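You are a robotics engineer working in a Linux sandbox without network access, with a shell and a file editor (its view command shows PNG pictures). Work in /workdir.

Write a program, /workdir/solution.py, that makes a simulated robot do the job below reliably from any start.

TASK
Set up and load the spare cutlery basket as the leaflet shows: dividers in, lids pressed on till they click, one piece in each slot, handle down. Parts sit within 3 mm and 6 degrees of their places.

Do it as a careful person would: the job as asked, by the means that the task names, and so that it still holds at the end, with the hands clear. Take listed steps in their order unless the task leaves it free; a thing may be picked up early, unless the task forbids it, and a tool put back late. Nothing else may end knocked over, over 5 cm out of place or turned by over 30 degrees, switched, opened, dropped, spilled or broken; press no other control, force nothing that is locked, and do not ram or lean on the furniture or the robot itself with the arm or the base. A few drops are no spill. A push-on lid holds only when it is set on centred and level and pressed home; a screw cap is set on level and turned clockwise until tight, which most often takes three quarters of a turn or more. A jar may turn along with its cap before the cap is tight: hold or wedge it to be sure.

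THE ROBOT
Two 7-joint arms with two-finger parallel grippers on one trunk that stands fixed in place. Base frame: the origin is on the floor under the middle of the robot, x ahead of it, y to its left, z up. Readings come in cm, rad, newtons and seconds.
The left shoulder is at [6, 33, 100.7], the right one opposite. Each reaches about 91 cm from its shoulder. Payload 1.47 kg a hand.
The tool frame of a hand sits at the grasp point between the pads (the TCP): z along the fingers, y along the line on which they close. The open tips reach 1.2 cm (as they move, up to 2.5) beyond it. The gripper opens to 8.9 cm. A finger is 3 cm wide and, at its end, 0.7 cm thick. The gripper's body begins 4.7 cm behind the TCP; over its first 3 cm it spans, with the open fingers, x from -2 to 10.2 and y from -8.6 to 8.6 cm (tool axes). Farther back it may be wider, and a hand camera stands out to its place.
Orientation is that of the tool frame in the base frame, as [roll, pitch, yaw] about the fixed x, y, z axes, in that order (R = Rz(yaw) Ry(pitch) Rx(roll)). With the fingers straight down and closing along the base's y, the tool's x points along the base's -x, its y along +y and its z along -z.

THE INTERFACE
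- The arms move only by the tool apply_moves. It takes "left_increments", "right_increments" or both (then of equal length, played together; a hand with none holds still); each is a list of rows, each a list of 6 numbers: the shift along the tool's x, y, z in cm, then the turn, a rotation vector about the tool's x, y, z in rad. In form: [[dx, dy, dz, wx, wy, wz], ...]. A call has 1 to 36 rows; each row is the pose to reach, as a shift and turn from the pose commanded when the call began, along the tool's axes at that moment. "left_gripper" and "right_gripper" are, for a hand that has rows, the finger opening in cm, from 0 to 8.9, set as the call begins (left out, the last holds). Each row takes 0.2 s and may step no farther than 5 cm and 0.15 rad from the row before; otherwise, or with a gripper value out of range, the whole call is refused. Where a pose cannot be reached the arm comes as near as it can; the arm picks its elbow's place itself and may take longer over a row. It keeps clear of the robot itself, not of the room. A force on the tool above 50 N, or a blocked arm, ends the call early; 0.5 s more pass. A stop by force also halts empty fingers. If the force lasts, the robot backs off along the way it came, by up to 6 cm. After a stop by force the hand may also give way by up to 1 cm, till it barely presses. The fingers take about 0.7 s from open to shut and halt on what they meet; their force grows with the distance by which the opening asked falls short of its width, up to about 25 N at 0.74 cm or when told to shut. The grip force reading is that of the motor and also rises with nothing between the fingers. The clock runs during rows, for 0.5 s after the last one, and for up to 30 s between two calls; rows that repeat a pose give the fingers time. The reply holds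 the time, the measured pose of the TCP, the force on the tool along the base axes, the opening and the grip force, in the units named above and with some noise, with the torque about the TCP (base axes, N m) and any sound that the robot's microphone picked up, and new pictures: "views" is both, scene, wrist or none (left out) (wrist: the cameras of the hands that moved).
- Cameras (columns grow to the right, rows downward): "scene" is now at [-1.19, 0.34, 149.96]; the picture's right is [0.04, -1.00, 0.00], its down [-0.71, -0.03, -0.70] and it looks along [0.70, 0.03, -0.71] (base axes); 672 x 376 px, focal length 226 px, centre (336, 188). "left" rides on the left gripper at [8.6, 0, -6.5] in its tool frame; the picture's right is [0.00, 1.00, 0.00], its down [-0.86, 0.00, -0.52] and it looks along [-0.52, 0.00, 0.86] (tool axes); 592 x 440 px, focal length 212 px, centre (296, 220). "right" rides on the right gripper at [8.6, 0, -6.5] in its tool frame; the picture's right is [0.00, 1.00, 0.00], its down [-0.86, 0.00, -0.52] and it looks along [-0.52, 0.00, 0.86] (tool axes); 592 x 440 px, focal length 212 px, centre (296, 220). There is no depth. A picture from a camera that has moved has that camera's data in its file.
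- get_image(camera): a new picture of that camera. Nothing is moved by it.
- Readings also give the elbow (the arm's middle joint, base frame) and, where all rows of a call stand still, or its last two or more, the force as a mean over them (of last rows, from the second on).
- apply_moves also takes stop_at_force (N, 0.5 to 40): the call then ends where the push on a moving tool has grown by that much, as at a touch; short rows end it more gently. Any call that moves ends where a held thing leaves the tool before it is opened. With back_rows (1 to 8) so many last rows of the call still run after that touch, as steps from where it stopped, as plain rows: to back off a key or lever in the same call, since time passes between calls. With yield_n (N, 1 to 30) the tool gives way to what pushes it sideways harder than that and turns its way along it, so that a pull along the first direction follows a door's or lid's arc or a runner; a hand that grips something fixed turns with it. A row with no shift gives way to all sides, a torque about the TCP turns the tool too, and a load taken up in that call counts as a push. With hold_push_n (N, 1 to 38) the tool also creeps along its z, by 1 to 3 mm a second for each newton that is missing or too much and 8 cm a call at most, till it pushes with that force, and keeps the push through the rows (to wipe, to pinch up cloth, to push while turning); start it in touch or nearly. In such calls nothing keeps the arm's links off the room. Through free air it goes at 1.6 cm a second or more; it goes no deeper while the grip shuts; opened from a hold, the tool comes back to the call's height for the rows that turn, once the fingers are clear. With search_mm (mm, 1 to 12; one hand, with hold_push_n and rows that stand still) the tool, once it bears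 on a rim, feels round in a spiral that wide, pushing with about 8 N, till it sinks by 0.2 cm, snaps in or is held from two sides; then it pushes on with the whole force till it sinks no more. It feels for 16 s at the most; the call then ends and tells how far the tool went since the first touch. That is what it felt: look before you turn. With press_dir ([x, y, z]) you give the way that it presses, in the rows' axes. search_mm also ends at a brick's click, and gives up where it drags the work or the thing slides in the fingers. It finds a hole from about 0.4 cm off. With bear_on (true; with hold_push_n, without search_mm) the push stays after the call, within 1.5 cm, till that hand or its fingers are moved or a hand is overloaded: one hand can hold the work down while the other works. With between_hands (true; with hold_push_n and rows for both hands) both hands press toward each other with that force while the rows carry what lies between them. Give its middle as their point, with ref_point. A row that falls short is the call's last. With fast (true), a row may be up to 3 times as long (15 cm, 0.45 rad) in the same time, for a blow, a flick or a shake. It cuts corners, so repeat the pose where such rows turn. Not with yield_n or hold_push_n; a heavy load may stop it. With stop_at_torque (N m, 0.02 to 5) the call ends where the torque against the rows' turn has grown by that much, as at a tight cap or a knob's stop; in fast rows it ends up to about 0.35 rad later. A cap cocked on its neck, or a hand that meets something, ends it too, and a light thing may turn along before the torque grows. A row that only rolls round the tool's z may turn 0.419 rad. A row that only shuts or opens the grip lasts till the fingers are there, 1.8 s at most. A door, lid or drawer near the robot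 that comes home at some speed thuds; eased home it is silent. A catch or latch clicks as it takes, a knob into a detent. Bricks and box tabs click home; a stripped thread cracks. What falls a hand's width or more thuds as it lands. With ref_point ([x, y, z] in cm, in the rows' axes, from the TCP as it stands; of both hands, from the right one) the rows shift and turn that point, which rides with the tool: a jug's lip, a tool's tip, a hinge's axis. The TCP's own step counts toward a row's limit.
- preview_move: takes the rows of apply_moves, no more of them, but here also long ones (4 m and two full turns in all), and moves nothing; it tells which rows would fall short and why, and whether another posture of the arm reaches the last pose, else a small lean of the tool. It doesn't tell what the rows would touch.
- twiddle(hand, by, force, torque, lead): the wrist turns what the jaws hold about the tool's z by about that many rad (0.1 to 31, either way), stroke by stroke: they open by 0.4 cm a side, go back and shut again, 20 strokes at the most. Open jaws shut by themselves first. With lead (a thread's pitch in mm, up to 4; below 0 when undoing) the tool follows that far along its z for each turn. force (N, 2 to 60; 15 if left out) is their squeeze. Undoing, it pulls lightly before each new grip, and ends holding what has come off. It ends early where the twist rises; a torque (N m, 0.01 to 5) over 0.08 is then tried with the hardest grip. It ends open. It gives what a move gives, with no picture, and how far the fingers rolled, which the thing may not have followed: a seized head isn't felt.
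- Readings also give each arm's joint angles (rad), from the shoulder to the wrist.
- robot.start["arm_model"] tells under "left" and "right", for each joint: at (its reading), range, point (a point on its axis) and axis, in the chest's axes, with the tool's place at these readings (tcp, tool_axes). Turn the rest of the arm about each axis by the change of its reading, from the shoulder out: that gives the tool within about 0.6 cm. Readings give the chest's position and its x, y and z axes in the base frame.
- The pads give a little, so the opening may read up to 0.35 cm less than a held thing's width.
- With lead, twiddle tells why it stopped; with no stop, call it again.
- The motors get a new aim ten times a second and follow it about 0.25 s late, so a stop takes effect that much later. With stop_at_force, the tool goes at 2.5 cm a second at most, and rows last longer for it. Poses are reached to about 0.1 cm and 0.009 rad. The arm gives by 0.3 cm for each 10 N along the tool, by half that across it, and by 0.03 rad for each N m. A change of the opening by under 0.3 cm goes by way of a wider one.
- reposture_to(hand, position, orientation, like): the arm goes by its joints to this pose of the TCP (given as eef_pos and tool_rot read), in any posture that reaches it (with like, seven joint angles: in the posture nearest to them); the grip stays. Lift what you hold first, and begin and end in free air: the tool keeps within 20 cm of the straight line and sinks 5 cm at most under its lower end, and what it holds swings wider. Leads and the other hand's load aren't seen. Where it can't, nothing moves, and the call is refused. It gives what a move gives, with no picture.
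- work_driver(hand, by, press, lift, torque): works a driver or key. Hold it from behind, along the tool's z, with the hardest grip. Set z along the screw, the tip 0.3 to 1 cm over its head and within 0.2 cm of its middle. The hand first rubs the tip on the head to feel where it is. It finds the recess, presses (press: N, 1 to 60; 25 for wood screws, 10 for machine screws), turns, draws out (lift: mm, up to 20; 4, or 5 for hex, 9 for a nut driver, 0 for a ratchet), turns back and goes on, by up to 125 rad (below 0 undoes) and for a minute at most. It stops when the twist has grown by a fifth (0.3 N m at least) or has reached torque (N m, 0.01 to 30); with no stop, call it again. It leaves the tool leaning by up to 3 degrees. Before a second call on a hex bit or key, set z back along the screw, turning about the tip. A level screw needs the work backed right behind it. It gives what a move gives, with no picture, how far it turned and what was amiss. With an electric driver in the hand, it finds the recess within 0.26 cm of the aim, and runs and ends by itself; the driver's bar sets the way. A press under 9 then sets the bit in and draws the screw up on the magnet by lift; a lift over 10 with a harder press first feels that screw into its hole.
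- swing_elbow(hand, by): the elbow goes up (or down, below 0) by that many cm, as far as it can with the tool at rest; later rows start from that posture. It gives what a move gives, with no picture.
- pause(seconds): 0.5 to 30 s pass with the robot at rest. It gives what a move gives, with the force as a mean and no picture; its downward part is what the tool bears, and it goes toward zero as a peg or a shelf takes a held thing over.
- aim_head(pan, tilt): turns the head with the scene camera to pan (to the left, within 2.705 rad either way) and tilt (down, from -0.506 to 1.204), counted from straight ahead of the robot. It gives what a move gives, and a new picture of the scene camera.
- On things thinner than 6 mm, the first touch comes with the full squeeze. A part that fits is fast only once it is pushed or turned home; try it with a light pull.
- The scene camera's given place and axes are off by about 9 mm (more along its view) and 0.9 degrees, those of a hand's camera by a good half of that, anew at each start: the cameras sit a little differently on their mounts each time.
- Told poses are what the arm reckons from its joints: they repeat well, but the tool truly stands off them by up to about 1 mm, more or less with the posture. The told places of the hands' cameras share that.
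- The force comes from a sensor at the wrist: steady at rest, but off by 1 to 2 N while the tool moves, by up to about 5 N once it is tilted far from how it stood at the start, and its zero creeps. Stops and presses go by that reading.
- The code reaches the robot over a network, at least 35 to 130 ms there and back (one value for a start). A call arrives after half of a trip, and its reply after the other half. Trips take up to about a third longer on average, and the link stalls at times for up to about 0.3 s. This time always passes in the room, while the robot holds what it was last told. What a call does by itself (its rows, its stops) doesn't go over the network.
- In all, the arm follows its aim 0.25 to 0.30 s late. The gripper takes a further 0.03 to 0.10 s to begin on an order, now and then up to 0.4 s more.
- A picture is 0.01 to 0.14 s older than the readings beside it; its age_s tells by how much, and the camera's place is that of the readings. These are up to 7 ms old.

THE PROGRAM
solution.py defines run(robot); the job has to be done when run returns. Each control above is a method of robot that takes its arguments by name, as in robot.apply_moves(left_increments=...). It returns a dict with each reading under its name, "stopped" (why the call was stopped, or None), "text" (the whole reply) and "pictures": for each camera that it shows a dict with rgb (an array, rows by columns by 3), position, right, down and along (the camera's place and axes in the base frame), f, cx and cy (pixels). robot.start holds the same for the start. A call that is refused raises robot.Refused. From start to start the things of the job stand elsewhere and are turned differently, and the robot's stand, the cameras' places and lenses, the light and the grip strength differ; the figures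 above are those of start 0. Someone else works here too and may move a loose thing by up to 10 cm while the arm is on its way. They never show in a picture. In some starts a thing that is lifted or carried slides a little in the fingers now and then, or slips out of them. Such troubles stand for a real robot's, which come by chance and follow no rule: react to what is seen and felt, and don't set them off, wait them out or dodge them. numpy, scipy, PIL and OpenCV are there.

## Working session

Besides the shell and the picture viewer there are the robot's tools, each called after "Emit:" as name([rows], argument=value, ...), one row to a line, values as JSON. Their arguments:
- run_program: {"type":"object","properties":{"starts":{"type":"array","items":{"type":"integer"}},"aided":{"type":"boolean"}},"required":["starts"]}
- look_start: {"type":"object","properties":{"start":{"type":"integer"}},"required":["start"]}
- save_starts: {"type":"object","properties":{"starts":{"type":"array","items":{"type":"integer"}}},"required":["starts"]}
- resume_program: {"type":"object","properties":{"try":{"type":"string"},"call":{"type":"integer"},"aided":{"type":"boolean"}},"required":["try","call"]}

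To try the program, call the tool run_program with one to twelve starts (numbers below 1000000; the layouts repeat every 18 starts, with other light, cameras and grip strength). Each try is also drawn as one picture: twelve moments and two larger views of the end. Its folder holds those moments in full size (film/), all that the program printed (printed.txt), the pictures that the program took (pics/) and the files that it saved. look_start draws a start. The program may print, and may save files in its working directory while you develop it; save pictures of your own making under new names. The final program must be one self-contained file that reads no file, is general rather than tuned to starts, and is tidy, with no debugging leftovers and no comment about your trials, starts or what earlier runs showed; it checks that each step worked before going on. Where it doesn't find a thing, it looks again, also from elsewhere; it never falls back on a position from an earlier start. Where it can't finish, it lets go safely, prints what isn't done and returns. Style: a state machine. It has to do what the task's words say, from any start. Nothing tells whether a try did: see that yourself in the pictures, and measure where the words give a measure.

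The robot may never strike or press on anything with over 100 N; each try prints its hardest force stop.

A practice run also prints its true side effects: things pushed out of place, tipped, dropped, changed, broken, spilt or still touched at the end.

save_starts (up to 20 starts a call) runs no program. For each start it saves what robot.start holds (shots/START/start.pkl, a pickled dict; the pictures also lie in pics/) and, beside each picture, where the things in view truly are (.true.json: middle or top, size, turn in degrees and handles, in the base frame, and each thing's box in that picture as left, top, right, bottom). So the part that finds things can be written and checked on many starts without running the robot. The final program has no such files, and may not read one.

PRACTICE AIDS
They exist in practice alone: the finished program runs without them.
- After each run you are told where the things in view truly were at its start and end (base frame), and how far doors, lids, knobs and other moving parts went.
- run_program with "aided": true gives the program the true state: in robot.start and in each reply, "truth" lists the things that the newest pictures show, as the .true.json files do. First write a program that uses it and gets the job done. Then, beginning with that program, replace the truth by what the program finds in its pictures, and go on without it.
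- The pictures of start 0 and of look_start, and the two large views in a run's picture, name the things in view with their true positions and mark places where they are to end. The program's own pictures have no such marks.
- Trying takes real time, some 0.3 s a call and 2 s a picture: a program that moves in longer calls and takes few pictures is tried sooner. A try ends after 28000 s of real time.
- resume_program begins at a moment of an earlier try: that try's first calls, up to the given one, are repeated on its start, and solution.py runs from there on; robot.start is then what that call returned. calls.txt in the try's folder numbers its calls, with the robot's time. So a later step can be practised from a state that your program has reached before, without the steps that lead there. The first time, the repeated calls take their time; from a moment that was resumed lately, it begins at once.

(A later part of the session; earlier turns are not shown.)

View /workdir/tmp/f2.png

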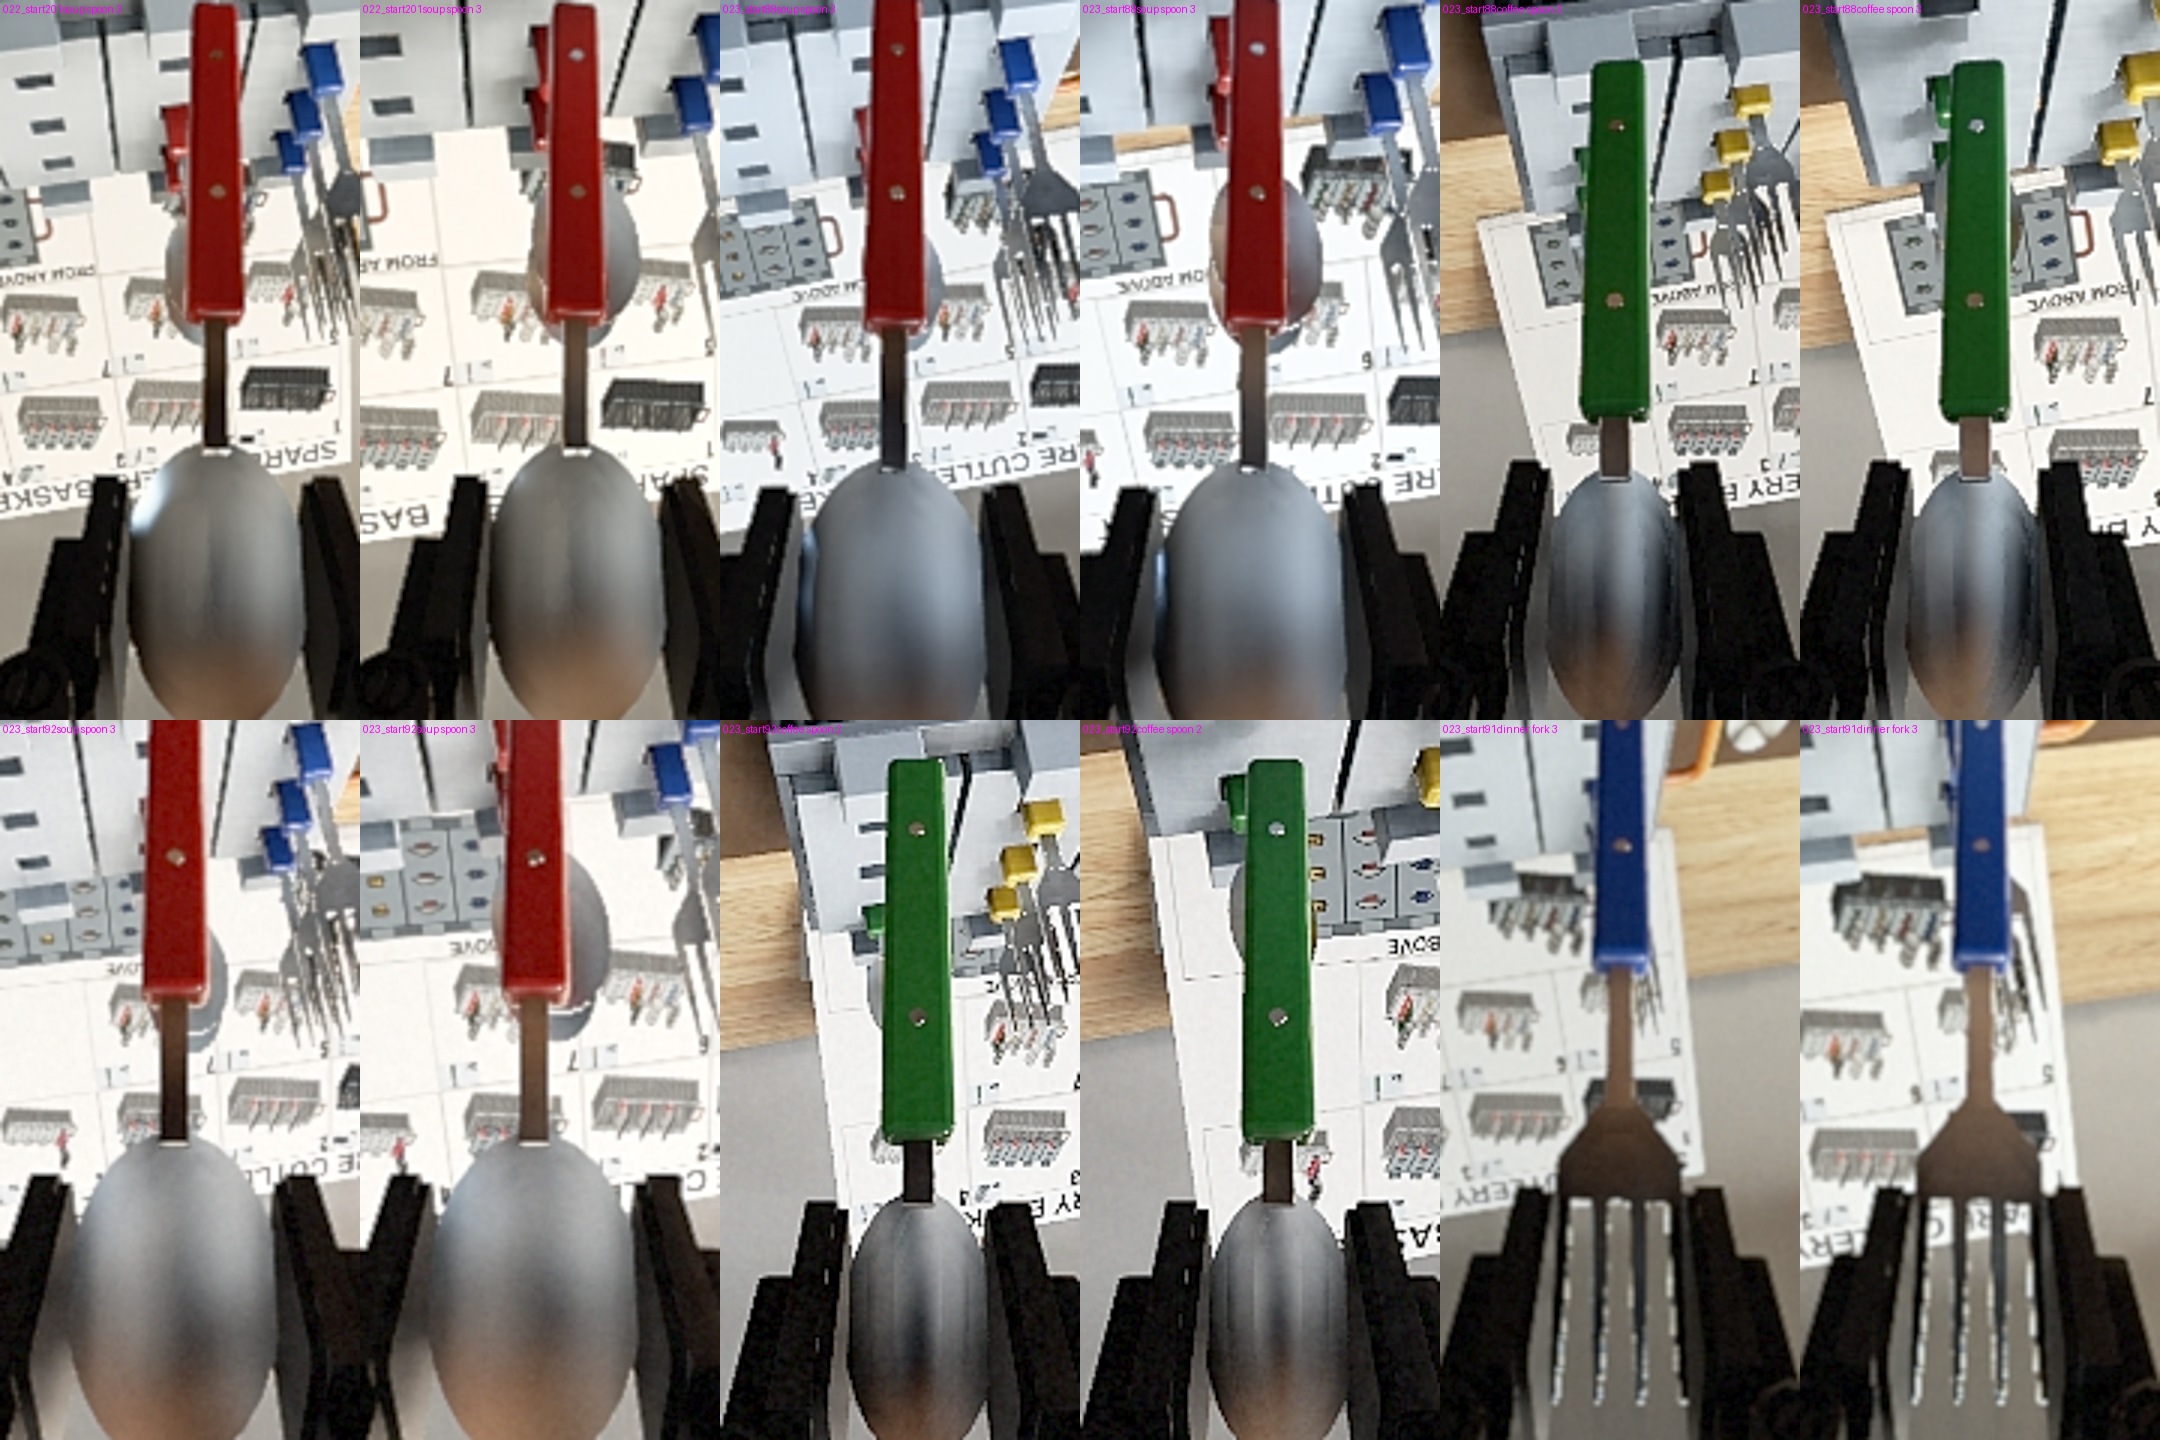

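```bash
cd /workdir; wc -l src/*.py; diff -r src tmp/src_023 && echo same; cat src/a_head.py src/b_model.py
```

```text
   139 src/a_head.py
   346 src/b_model.py
   499 src/c_vision.py
   315 src/d_arm.py
   256 src/e_bench.py
   503 src/f_job.py
  2058 total
same
"""Set up and load the spare cutlery basket: dividers, lids, then the cutlery bay by bay.

Lengths are in cm.  A pose is a 4 x 4 matrix, in the base frame unless its name says otherwise.
"""
from collections import namedtuple
from contextlib import suppress
from enum import Enum, auto
from functools import lru_cache
from itertools import product

import cv2
import numpy as np
from scipy.optimize import least_squares
from scipy.spatial.transform import Rotation


# ---------------------------------------------------------------- poses and boxes

Box = namedtuple("Box", "pose half")


def pose_of(place, axes):
    pose = np.eye(4)
    pose[:3, :3], pose[:3, 3] = axes, place
    return pose


def shift(x=0.0, y=0.0, z=0.0):
    return pose_of((x, y, z), np.eye(3))


def turn(axis, degrees):
    return pose_of((0, 0, 0), Rotation.from_euler(axis, degrees, degrees=True).as_matrix())


def nudge(step):
    """The pose for a shift and a rotation vector (six numbers)."""
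    return pose_of(step[:3], Rotation.from_rotvec(step[3:6]).as_matrix())


def nudges(steps):
    poses = np.tile(np.eye(4), (len(steps), 1, 1))
    poses[:, :3, :3], poses[:, :3, 3] = Rotation.from_rotvec(steps[:, 3:]).as_matrix(), steps[:, :3]
    return poses


def inverse(pose):
    return pose_of(-pose[:3, 3] @ pose[:3, :3], pose[:3, :3].T)


def step_between(first, second):
    """Shift and rotation vector from one pose to another, along the axes of the first."""
    change = inverse(first) @ second
    return np.r_[change[:3, 3], Rotation.from_matrix(change[:3, :3]).as_rotvec()]


def apart(first, second):
    """Distance and angle (degrees) between two poses."""
    step = step_between(first, second)
    return np.linalg.norm(step[:3]), np.degrees(np.linalg.norm(step[3:]))


def placed(pose, points):
    return np.asarray(points, float) @ pose[:3, :3].T + pose[:3, 3]


def placed_by_each(poses, points):
    return points @ poses[:, :3, :3].transpose(0, 2, 1) + poses[:, None, :3, 3]


def raised(pose, height):
    return shift(z=height) @ pose


def backed(tool, distance):
    """A tool's pose drawn back, as nearly upward as it can go without moving along its closing line."""
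    closing = tool[:3, 1]
    return shift(*distance * unit((0, 0, 1) - closing[2] * closing)) @ tool


def heading(pose):
    return np.degrees(np.arctan2(pose[1, 0], pose[0, 0]))


def levelled(pose, z):
    """The same place and heading, level at the height z."""
    return shift(*pose[:2, 3], z) @ turn("z", heading(pose))


def face_up(pose):
    """The turn about its length that brings a part's z upward."""
    return turn("x", 180 if pose[2, 2] < 0 else 0)


def unit(vectors):
    return vectors / (np.linalg.norm(vectors, axis=-1, keepdims=True) + 1e-9)


def box(xs, ys, zs):
    spans = np.array([xs, ys, zs], float)
    return Box(shift(*spans.mean(1)), np.abs(spans[:, 1] - spans[:, 0]) / 2)


def boxes_at(pose, boxes, margin=0.0):
    return [Box(pose @ one.pose, one.half + margin) for one in boxes]


def hidden(eye, points, boxes):
    """Which points have a box between them and the eye."""
    covered = np.zeros(len(points), bool)
    for one in boxes:
        start = placed(inverse(one.pose), eye)
        ray = (points - eye) @ one.pose[:3, :3] + 1e-9
        ends = np.array([(-one.half - start) / ray, (one.half - start) / ray])
        enter, leave = ends.min(0).max(1), ends.max(0).min(1)
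        covered |= (0 < enter) & (enter < leave) & (enter < 0.99)
    return covered


def clearance(points, boxes):
    """The least distance from any point to any box, negative inside."""
    least = 99.0
    for one in boxes:
        out = np.abs(placed(inverse(one.pose), points)) - one.half
        gaps = np.linalg.norm(np.maximum(out, 0), axis=1) + np.minimum(out.max(1), 0)
        least = min(least, gaps.min())
    return least


def skin(boxes, spacing=0.8):
    """Points spread over the faces of some boxes."""
    points = []
    for one in boxes:
        ticks = [np.linspace(-half, half, int(2 * half / spacing) + 2) for half in one.half]
        grid = np.stack(np.meshgrid(*ticks), -1).reshape(-1, 3)
        points.append(placed(one.pose, grid[np.isclose(np.abs(grid), one.half).any(1)]))
    return np.vstack(points)


# ---------------------------------------------------------------- the parts and the hand

MAT_Z = 74.8

# Points on the edges of a part, each with the edge's direction, the way out of the part and the
# depth of the side wall below it.
Edges = namedtuple("Edges", "points along out wall")


def joined(parts):
    return Edges(*(np.concatenate(column) for column in zip(*parts)))


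def edge(start, end, out, count, wall=0.0):
    start, end = np.array(start, float), np.array(end, float)
    points = start + (np.arange(count)[:, None] + 0.5) / count * (end - start)
    return Edges(points, np.tile(unit(end - start), (count, 1)),
                 np.tile(np.array(out, float), (count, 1)), np.full(count, wall))


def rectangle(x, half_x, half_y, z, counts, wall, hole=False):
    """The edges of a level face or hole, short of its corners."""
    way, long_x, long_y = -1 if hole else 1, half_x - 0.12, half_y - 0.12
    sides = []
    for side in (1, -1):
        at_x, at_y = x + side * half_x, side * half_y
        sides.append(edge((x - long_x, at_y, z), (x + long_x, at_y, z), (0, way * side, 0), counts[0], wall))
        sides.append(edge((at_x, -long_y, z), (at_x, long_y, z), (way * side, 0, 0), counts[1], wall))
    return joined(sides)


def outline(solid, eye, rounding):
    """The silhouette of a box with rounded edges, without an end whose face is turned to the eye."""
    core, sides = solid.half - rounding, []
    for axis in range(3):
        across = [other for other in range(3) if other != axis]
        for signs in ((1, 1), (1, -1), (-1, 1), (-1, -1)):
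            corner = np.zeros(3)
            corner[across] = signs
            middle, along = solid.pose[:3, 3] + corner * core, np.eye(3)[axis]
            out = unit(np.cross(along, middle - eye))
            out = out if out @ corner > 0 else -out
            if (out * corner)[across].min() >= 0 and corner[0] * unit(eye - middle)[0] < 0.28:
                middle, half = middle + rounding * out, along * (core[axis] - 0.08)
                sides.append(edge(middle - half, middle + half, out, 24 if core[axis] > 2 else 9))
    return joined(sides)


def within(x, y, half_x, half_y):
    return (np.abs(x) <= half_x) & (np.abs(y) <= half_y)


def finger_tip(opening):
    """How far the fingers end beyond the TCP; they swing on links."""
    return np.sqrt(5.5 ** 2 - (opening / 2 - 0.9) ** 2) - 3.0


def hand_boxes(opening):
    """Body, camera, fingers and links, in the tool frame."""
    tip, gap = finger_tip(opening), opening / 2
    knuckle_y, knuckle_z = 5.1 + 1.05 * gap - 0.06 * gap ** 2, -4.0 - 0.3 * gap - 0.075 * gap ** 2
    boxes = [box((-2.3, 2.7), (-5.1, 5.1), (-17, -4.8)), box((-5.5, -2.3), (-1.8, 1.8), (-12.3, -8)),
             box((7.2, 10.6), (-2.2, 2.2), (-10, -6.6)), box((2.7, 7.2), (-0.8, 0.8), (-12.5, -9))]
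    for side in (1, -1):
        boxes += [box((-1.5, 1.5), (side * gap, side * (gap + 0.7)), (tip - 1.2, tip)),
                  box((-1.5, 1.5), (side * gap, side * (gap + 1.4)), (tip - 4.9, tip - 1.2)),
                  box((-1.3, 1.3), (side * gap, side * (gap + 2.9)), (tip - 7.2, tip - 4.9)),
                  box((-0.7, 0.7), (side * (gap + 2), side * knuckle_y), (knuckle_z - 2, knuckle_z + 0.65))]
    return boxes


@lru_cache(None)
def hand_skin(opening):
    """Points on the hand, closest together on the fingers."""
    boxes = hand_boxes(opening)
    return np.vstack([skin(boxes, 0.9), skin([one for one in boxes if one.pose[2, 3] > -2.5], 0.35)])


def tool_over(x, z, lean, depth=2.45):
    """A tool pose whose axis runs down through (x, 0, z), depth beyond the TCP.

    The fingers close along y and point toward +x by lean degrees; the camera is on the +x side.
    """
    return shift(x, 0, z) @ turn("y", -lean) @ turn("x", 180) @ shift(z=-depth)


def corner_drop(lean):
    """How far a leaning finger's lower corner lies below the middle of its tip."""
    return 1.5 * abs(np.sin(np.radians(lean)))


# The dislike of a grip that is weighed only where the better ones are hindered.
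MAKESHIFT = 3.5


class Grip(namedtuple("Grip", "tool dislike width opening slack last", defaults=(0.0, 0.0, 0.4, True))):
    """A way to hold a part.

    It has the tool's pose in the part's frame, how much less it is liked, the part's width there, how wide
    the fingers open, how far short they may stop, and whether the part can be put in its place so held.
    """

    @property
    def sink(self):
        """How much farther the finger tips reach once they have shut."""
        return max(finger_tip(self.width) - finger_tip(self.opening), 0.0)


# Each kind of part below tells its colour (tint), its solid boxes and those of its holder, the edges to
# look for from an eye, the turns (flips) that leave it the same, the grips that suit it where it lies,
# the last grips for putting it in, and its poses when it is laid on the mat or offered to the other hand.
# A grey part's pattern is 1 on its pale top face, which lies at the height top, and -1 on what is darker
# beside it.


class Basket:
    """Its frame lies under its middle, with x away from the robot and y toward its handle."""

    name, tint = "basket", "grey"
    floor, top = 0.4, 7.9
    bays, grooves = (9.0, 3.0, -3.0, -9.0), (6.0, 0.0, -6.0)
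    body = [box((-6.55, 6.55), (-12.47, 12.47), (0, top)), box((-3.1, 3.1), (12.47, 14.9), (6.0, 7.4))]

    def __init__(self):
        self.boxes = [box((side * 5.75, side * 6.25), (y - 0.6, y + 0.6), (self.top, self.top + 0.7))
                      for side in (1, -1) for y in self.bays]
        ledge, end = self.top, self.top - 0.23
        self.rim = joined([one for side in (1, -1) for one in (
            edge((side * 6.55, -12.2, ledge), (side * 6.55, 12.2, ledge), (side, 0, 0), 60, 0.5),
            edge((side * 5.17, -11.7, ledge), (side * 5.17, 11.7, ledge), (-side, 0, 0), 50, 7.0),
            edge((-4.9, side * 12.47, end), (4.9, side * 12.47, end), (0, side, 0), 30, 0.8),
            edge((-4.9, side * 11.97, end), (4.9, side * 11.97, end), (0, -side, 0), 20, 7.0))])

    def edges(self, eye):
        return self.rim

    def pattern(self, x, y):
        rim = within(x, y, 6.4, 12.3) & ~within(x, y, 5.3, 11.8)
        return 1.0 * rim - (within(x, y, 7.9, 13.6) & ~within(x, y, 6.8, 12.7))


class Divider:
    """Its frame lies under its middle, with x along it.  Its top has a broad band without holes."""

    name, tint, flips = "divider", "grey", (0, 180)
    top = 7.3
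    boxes = [box((-5.1, 5.1), (-0.2, 0.2), (0, top))]
    holder = [box((end * 3.0, end * 5.2), (side * 0.25, side * 0.7), (0, 1.5)) for end in (1, -1) for side in (1, -1)]
    holes = np.array([(x, 0, z) for x in np.arange(-4.4, 4.5, 0.8).clip(-4.3, 4.3) for z in np.arange(1.1, 5.7, 0.9)])
    rim = joined([edge((-4.5, 0, top), (4.5, 0, top), (0, 0, 1), 9), edge((-4.5, 0, 0), (4.5, 0, 0), (0, 0, -1), 9),
                  edge((5.1, 0, 1), (5.1, 0, top), (1, 0, 0), 9), edge((-5.1, 0, 1), (-5.1, 0, top), (-1, 0, 0), 9)])
    upside_down = shift(z=2 * holes[:, 2].mean()) @ turn("x", 180)
    lying = [turn("z", way) @ shift(z=z) @ turn("x", side * roll) @ shift(z=-3.65)
             for way in (0, 180) for side in (1, -1) for roll, z in ((90, 0.2), (65, 1.7), (115, 1.7))]

    def edges(self, eye):
        return rectangle(0, 5.1, 0.2, self.top, (24, 8), self.top)

    def pattern(self, x, y):
        return 1.0 * within(x, y, 5.0, 0.14) - (within(x, y, 6.2, 0.75) & ~within(x, y, 5.3, 0.35))

    def by_top(self, x, lean, depth, dislike):
        return Grip(tool_over(x, self.top - depth, lean), dislike, 0.4, 2.4, last=-3 < x < 2)

    def by_edges(self, pose, x, way, give, depth):
        """From above, across the top and the bottom edge; the hand rolls by up to give degrees less than the plate."""
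        face = shift(x, 0, self.top / 2) @ turn("x", -90 if pose[2, 1] > 0 else 90) @ turn("z", way)
        roll = np.degrees(np.arcsin(np.clip((pose @ face)[2, 1], -1, 1)))
        spared = np.clip(roll, -give, give)
        tool = face @ turn("x", -spared) @ tool_over(0, 0, 0, finger_tip(self.top))
        overlap = self.top / 2 * abs(np.sin(np.radians(spared)))
        lowest = placed(pose @ tool, hand_skin(self.top))[:, 2].min()
        depth = min(depth, (lowest - floor_under(self, pose)) / max(-(pose @ tool)[2, 2], 0.1) - overlap)
        dislike = 1.2 - depth + 0.01 * give if abs(roll) < 40 and depth > 0 else np.inf
        return Grip(tool @ shift(z=depth + overlap), dislike, 7.15, 8.7, max(depth, 0.4), False)

    def grips(self, pose):
        """By the upper edge; less deep or nearer an end if something leans there; across the edges if it lies."""
        pinches = self.last_grips() + [self.by_top(x, lean, depth, 1.0 + 0.15 * abs(x) + 0.7 * (2.3 - depth))
                                       for x, lean in ((0, 15), (0, 0), (2.5, 15), (-2.5, 15), (4.2, 0), (-4.2, 15))
                                       for depth in (2, 1.3)]
        if pose[2, 2] < 0:
            pinches = [grip._replace(tool=shift(z=self.top) @ turn("x", 180) @ grip.tool, last=False)
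                       for grip in pinches]
        return pinches + [self.by_edges(pose, *choice)
                          for choice in product((3.5, -3.5, 4.3, -4.3), (0, 180), (0, 25), (1.0, 0.4))]

    def last_grips(self):
        return [self.by_top(0.0, 15, 2.3, 0.0), self.by_top(-1.0, 28, 2.3, 0.4), self.by_top(1.0, 0, 2.3, 0.6)]

    def offers(self, side, held):
        return [shift(0, y, z) @ turn("z", way) @ turn("x", -roll * side) @ shift(z=-self.top / 2)
                for y, z, way, roll in product((-8, 0, 8), (13, 17), (-25, 0, 25), (35, 55, 90))]


class Lid:
    """Its frame lies under its middle, with x along it; a block stands at each end."""

    name, tint, flips = "lid", "grey", (0, 180)
    top, slots = 0.8, (3.25, 0.0, -3.25)
    boxes = [box((-5.25, 5.25), (-2.85, 2.85), (0, top)),
             box((5.25, 6.7), (-1.4, 1.4), (0, 2.2)), box((-6.7, -5.25), (-1.4, 1.4), (0, 2.2))]
    holder, lying = [], [turn("z", way) for way in (0, 60, -60)]

    def edges(self, eye):
        return joined([rectangle(0, 5.25, 2.85, self.top, (22, 16), self.top)]
                      + [rectangle(x, 0.575, 0.825, self.top, (4, 6), self.top, hole=True) for x in self.slots]
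                      + [rectangle(x, 0.725, 1.4, 2.2, (3, 5), 2.2) for x in (5.97, -5.97)])

    def pattern(self, x, y):
        from_slot = np.min([np.abs(x - slot) for slot in self.slots], 0)
        plate = within(x, y, 5.1, 2.65) & ~within(from_slot, y, 0.7, 0.95)
        beside = within(x, y, 5.0, 4.0) & (np.abs(y) > 3.4)
        return 1.0 * plate - (beside | within(from_slot, y, 0.45, 0.7))

    def grips(self, pose):
        return self.last_grips()

    def last_grips(self):
        return [Grip(tool_over(-6.5, z, lean), dislike, 2.8, 4.4)
                for z, lean, dislike in ((1.3, 20, 0.0), (1.25, 30, 0.4), (1.15, 0, 0.5))]


class Head:
    """The steel of a piece of cutlery, by the corners (x, y) of half its outline."""

    tint, boxes = "grey", []

    def __init__(self, corners):
        corners = np.c_[corners, np.zeros(len(corners))]
        self.length, self.width = corners[-1, 0], 2 * corners[:, 1].max()
        self.rim = joined([edge(start * mirror, end * mirror, np.cross((0, 0, 1), unit(end - start)) * mirror,
                                int(np.linalg.norm(end - start) / 0.25) + 1)
                           for start, end in zip(corners, corners[1:]) for mirror in ((1, 1, 1), (1, -1, 1))])

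    def edges(self, eye):
        return self.rim


def fork_head(neck, shoulder, tines, tip, half_width):
    return Head([(neck, 0.28), (shoulder, 0.3), (tines, half_width), (tip, half_width - 0.12)])


def spoon_head(neck, middle, half_length, half_width):
    angles = np.linspace(np.pi - np.arcsin(0.3 / half_width), 0, 14)
    return Head([(neck, 0.28), *zip(middle + half_length * np.cos(angles), half_width * np.sin(angles))])


class Piece:
    """A kind of cutlery.  Its frame lies at the handle's end, x toward the head, z out of the hollow.

    The head is gripped at head_at, and bulges below the handle by bulge.
    """

    width, half_thickness, on_rails, flips = 1.35, 0.45, 1.4, (0,)

    def __init__(self, name, tint, handle, head, head_at, bulge):
        self.name, self.tint, self.handle, self.head = name, tint, handle, head
        self.head_at, self.bulge = head_at, bulge
        self.length = length = head.length
        thick, half = self.half_thickness, head.width / 2
        tip = 0.65 * half if bulge else half
        self.boxes = [box((0, handle), (-self.width / 2, self.width / 2), (-thick, thick)),
                      box((handle, length - 1.0), (-half, half), (-thick - bulge, thick)),
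                      box((length - 1.0, length), (-tip, tip), (-thick, thick))]
        self.holder = [box((x - 0.3, x + 0.3), (-2.7, 2.7), (-self.on_rails, -thick)) for x in (1.3, handle + 0.7)]
        self.lying = [turn("z", way) @ shift(-length / 2, 0, thick) @ turn("x", roll)
                      for way in (90, -90) for roll in (0, 180)]

    def rivets(self, eye):
        z = 0.35 * np.sign(eye[2])
        return joined([edge((x + side, -0.08, z), (x + side, 0.08, z), (-np.sign(side), 0, 0), 5)
                       for x in (2.35, 7.18) for side in (0.16, -0.16)])

    def edges(self, eye):
        return outline(self.boxes[0], eye, 0.15)

    def grips(self, pose):
        """By the handle, with the camera toward the head or away from it, clear of the mat or of the rails.

        In a tight spot anywhere along it will do, with the fingers barely open.  The width lies between the
        handle's width and its thickness, as the piece may be on its side.
        """
        deep, face = np.clip(MAT_Z + 0.15 - placed(pose, (4, 0, 0))[2], -0.95, -0.3), face_up(pose)
        holds = [(3.8, 0, 28, 0.0, 2.8), (3.8, 0, 17, 0.3, 2.8), (4.0, 180, 0, 0.3, 2.8), (4.0, 180, -15, 0.6, 2.8),
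                 (2.0, 0, 28, 0.9, 2.8), (5.5, 0, 28, 0.9, 2.8), (5.5, 180, -15, 1.2, 2.8)]
        holds += [(x, way, lean, MAKESHIFT, 2.0) for x in (0.6, 2, 3.5, 5, 6.5, 8, 9.2)
                  for way, lean in ((0, 0), (0, 28), (180, 0), (180, 28), (180, -20))]
        return [Grip(face @ shift(x) @ turn("z", way) @ tool_over(0, lowest + corner_drop(lean), lean), dislike + more,
                     1.15, opening, max(-0.2 - lowest, 0.4), False)
                for lowest, more in ((deep, 0.0), (-0.3, 0.8)) for x, way, lean, dislike, opening in holds]

    def last_grips(self):
        """Across the head, leaning so that the piece can be stood on its handle from above."""
        return [Grip(turn("z", 180) @ tool_over(-self.head_at, 0, lean, depth=1.0), dislike,
                     self.head.width, self.head.width + 1.2) for lean, dislike in ((55, 0.0), (50, 0.3), (46, 0.8))]

    def offers(self, side, held):
        """Level; or, if it is held from the back, with its head raised so that it can be taken from below."""
        if held.tool[2, 2] > 0:
            return [shift(0, y, 20) @ turn("z", way * side) @ turn("y", -pitch) @ turn("x", 180) @ shift(-9)
                    for y, way, pitch in product((-8, 0, 8), (60, 90), (30, 42))]
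        return [shift(0, y, 7) @ turn("z", way * side) @ shift(-9) for y in range(-12, 13, 6) for way in (90, 108)]


def floor_under(kind, pose):
    """The height of what a part lies on: the mat, or the lower table beside it."""
    return min(MAT_Z, placed(pose, skin(kind.boxes[:1], 99))[:, 2].min())


BASKET, DIVIDER, LID = Basket(), Divider(), Lid()
# How far the mouth of a slot lies above the basket's floor.
MOUTH = BASKET.top + LID.top - BASKET.floor


class Assembly:
    """The basket with the dividers and lids that are in it, as (kind, pose in its frame)."""

    tint = "grey"

    def __init__(self, parts):
        self.boxes, edges = list(BASKET.boxes), [BASKET.rim]
        for kind, pose in parts:
            own = kind.edges(None)
            self.boxes += boxes_at(pose, kind.boxes)
            edges.append(own._replace(points=placed(pose, own.points)))
        self.all = joined(edges)

    def edges(self, eye):
        return self.all


# One kind for each bay, from the basket's handle on.
PIECES = (Piece("dinner fork", "blue", 10.5, fork_head(11.2, 13.95, 15.2, 19.6, 1.26), 17.9, 0.0),
          Piece("soup spoon", "red", 10.5, spoon_head(11.2, 16.2, 2.8, 1.8), 16.3, 0.3),
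          Piece("cake fork", "yellow", 9.6, fork_head(10.2, 10.9, 11.8, 15.2, 0.96), 14.0, 0.0),
          Piece("coffee spoon", "green", 9.6, spoon_head(10.2, 12.7, 2.1, 1.26), 12.7, 0.1))

# The leaflet's steps in their order; place is in the basket's frame.  Each bay is filled from the back.
Step = namedtuple("Step", "label kind place")
STEPS = ([Step(f"divider {index + 1}", DIVIDER, shift(0, y, BASKET.floor)) for index, y in enumerate(BASKET.grooves)]
         + [Step(f"lid {index + 1}", LID, shift(0, y, BASKET.top)) for index, y in enumerate(BASKET.bays)]
         + [Step(f"{piece.name} {index + 1}", piece, shift(x, y, BASKET.floor) @ turn("y", -90))
            for piece, y in zip(PIECES, BASKET.bays) for index, x in enumerate(LID.slots)])
```

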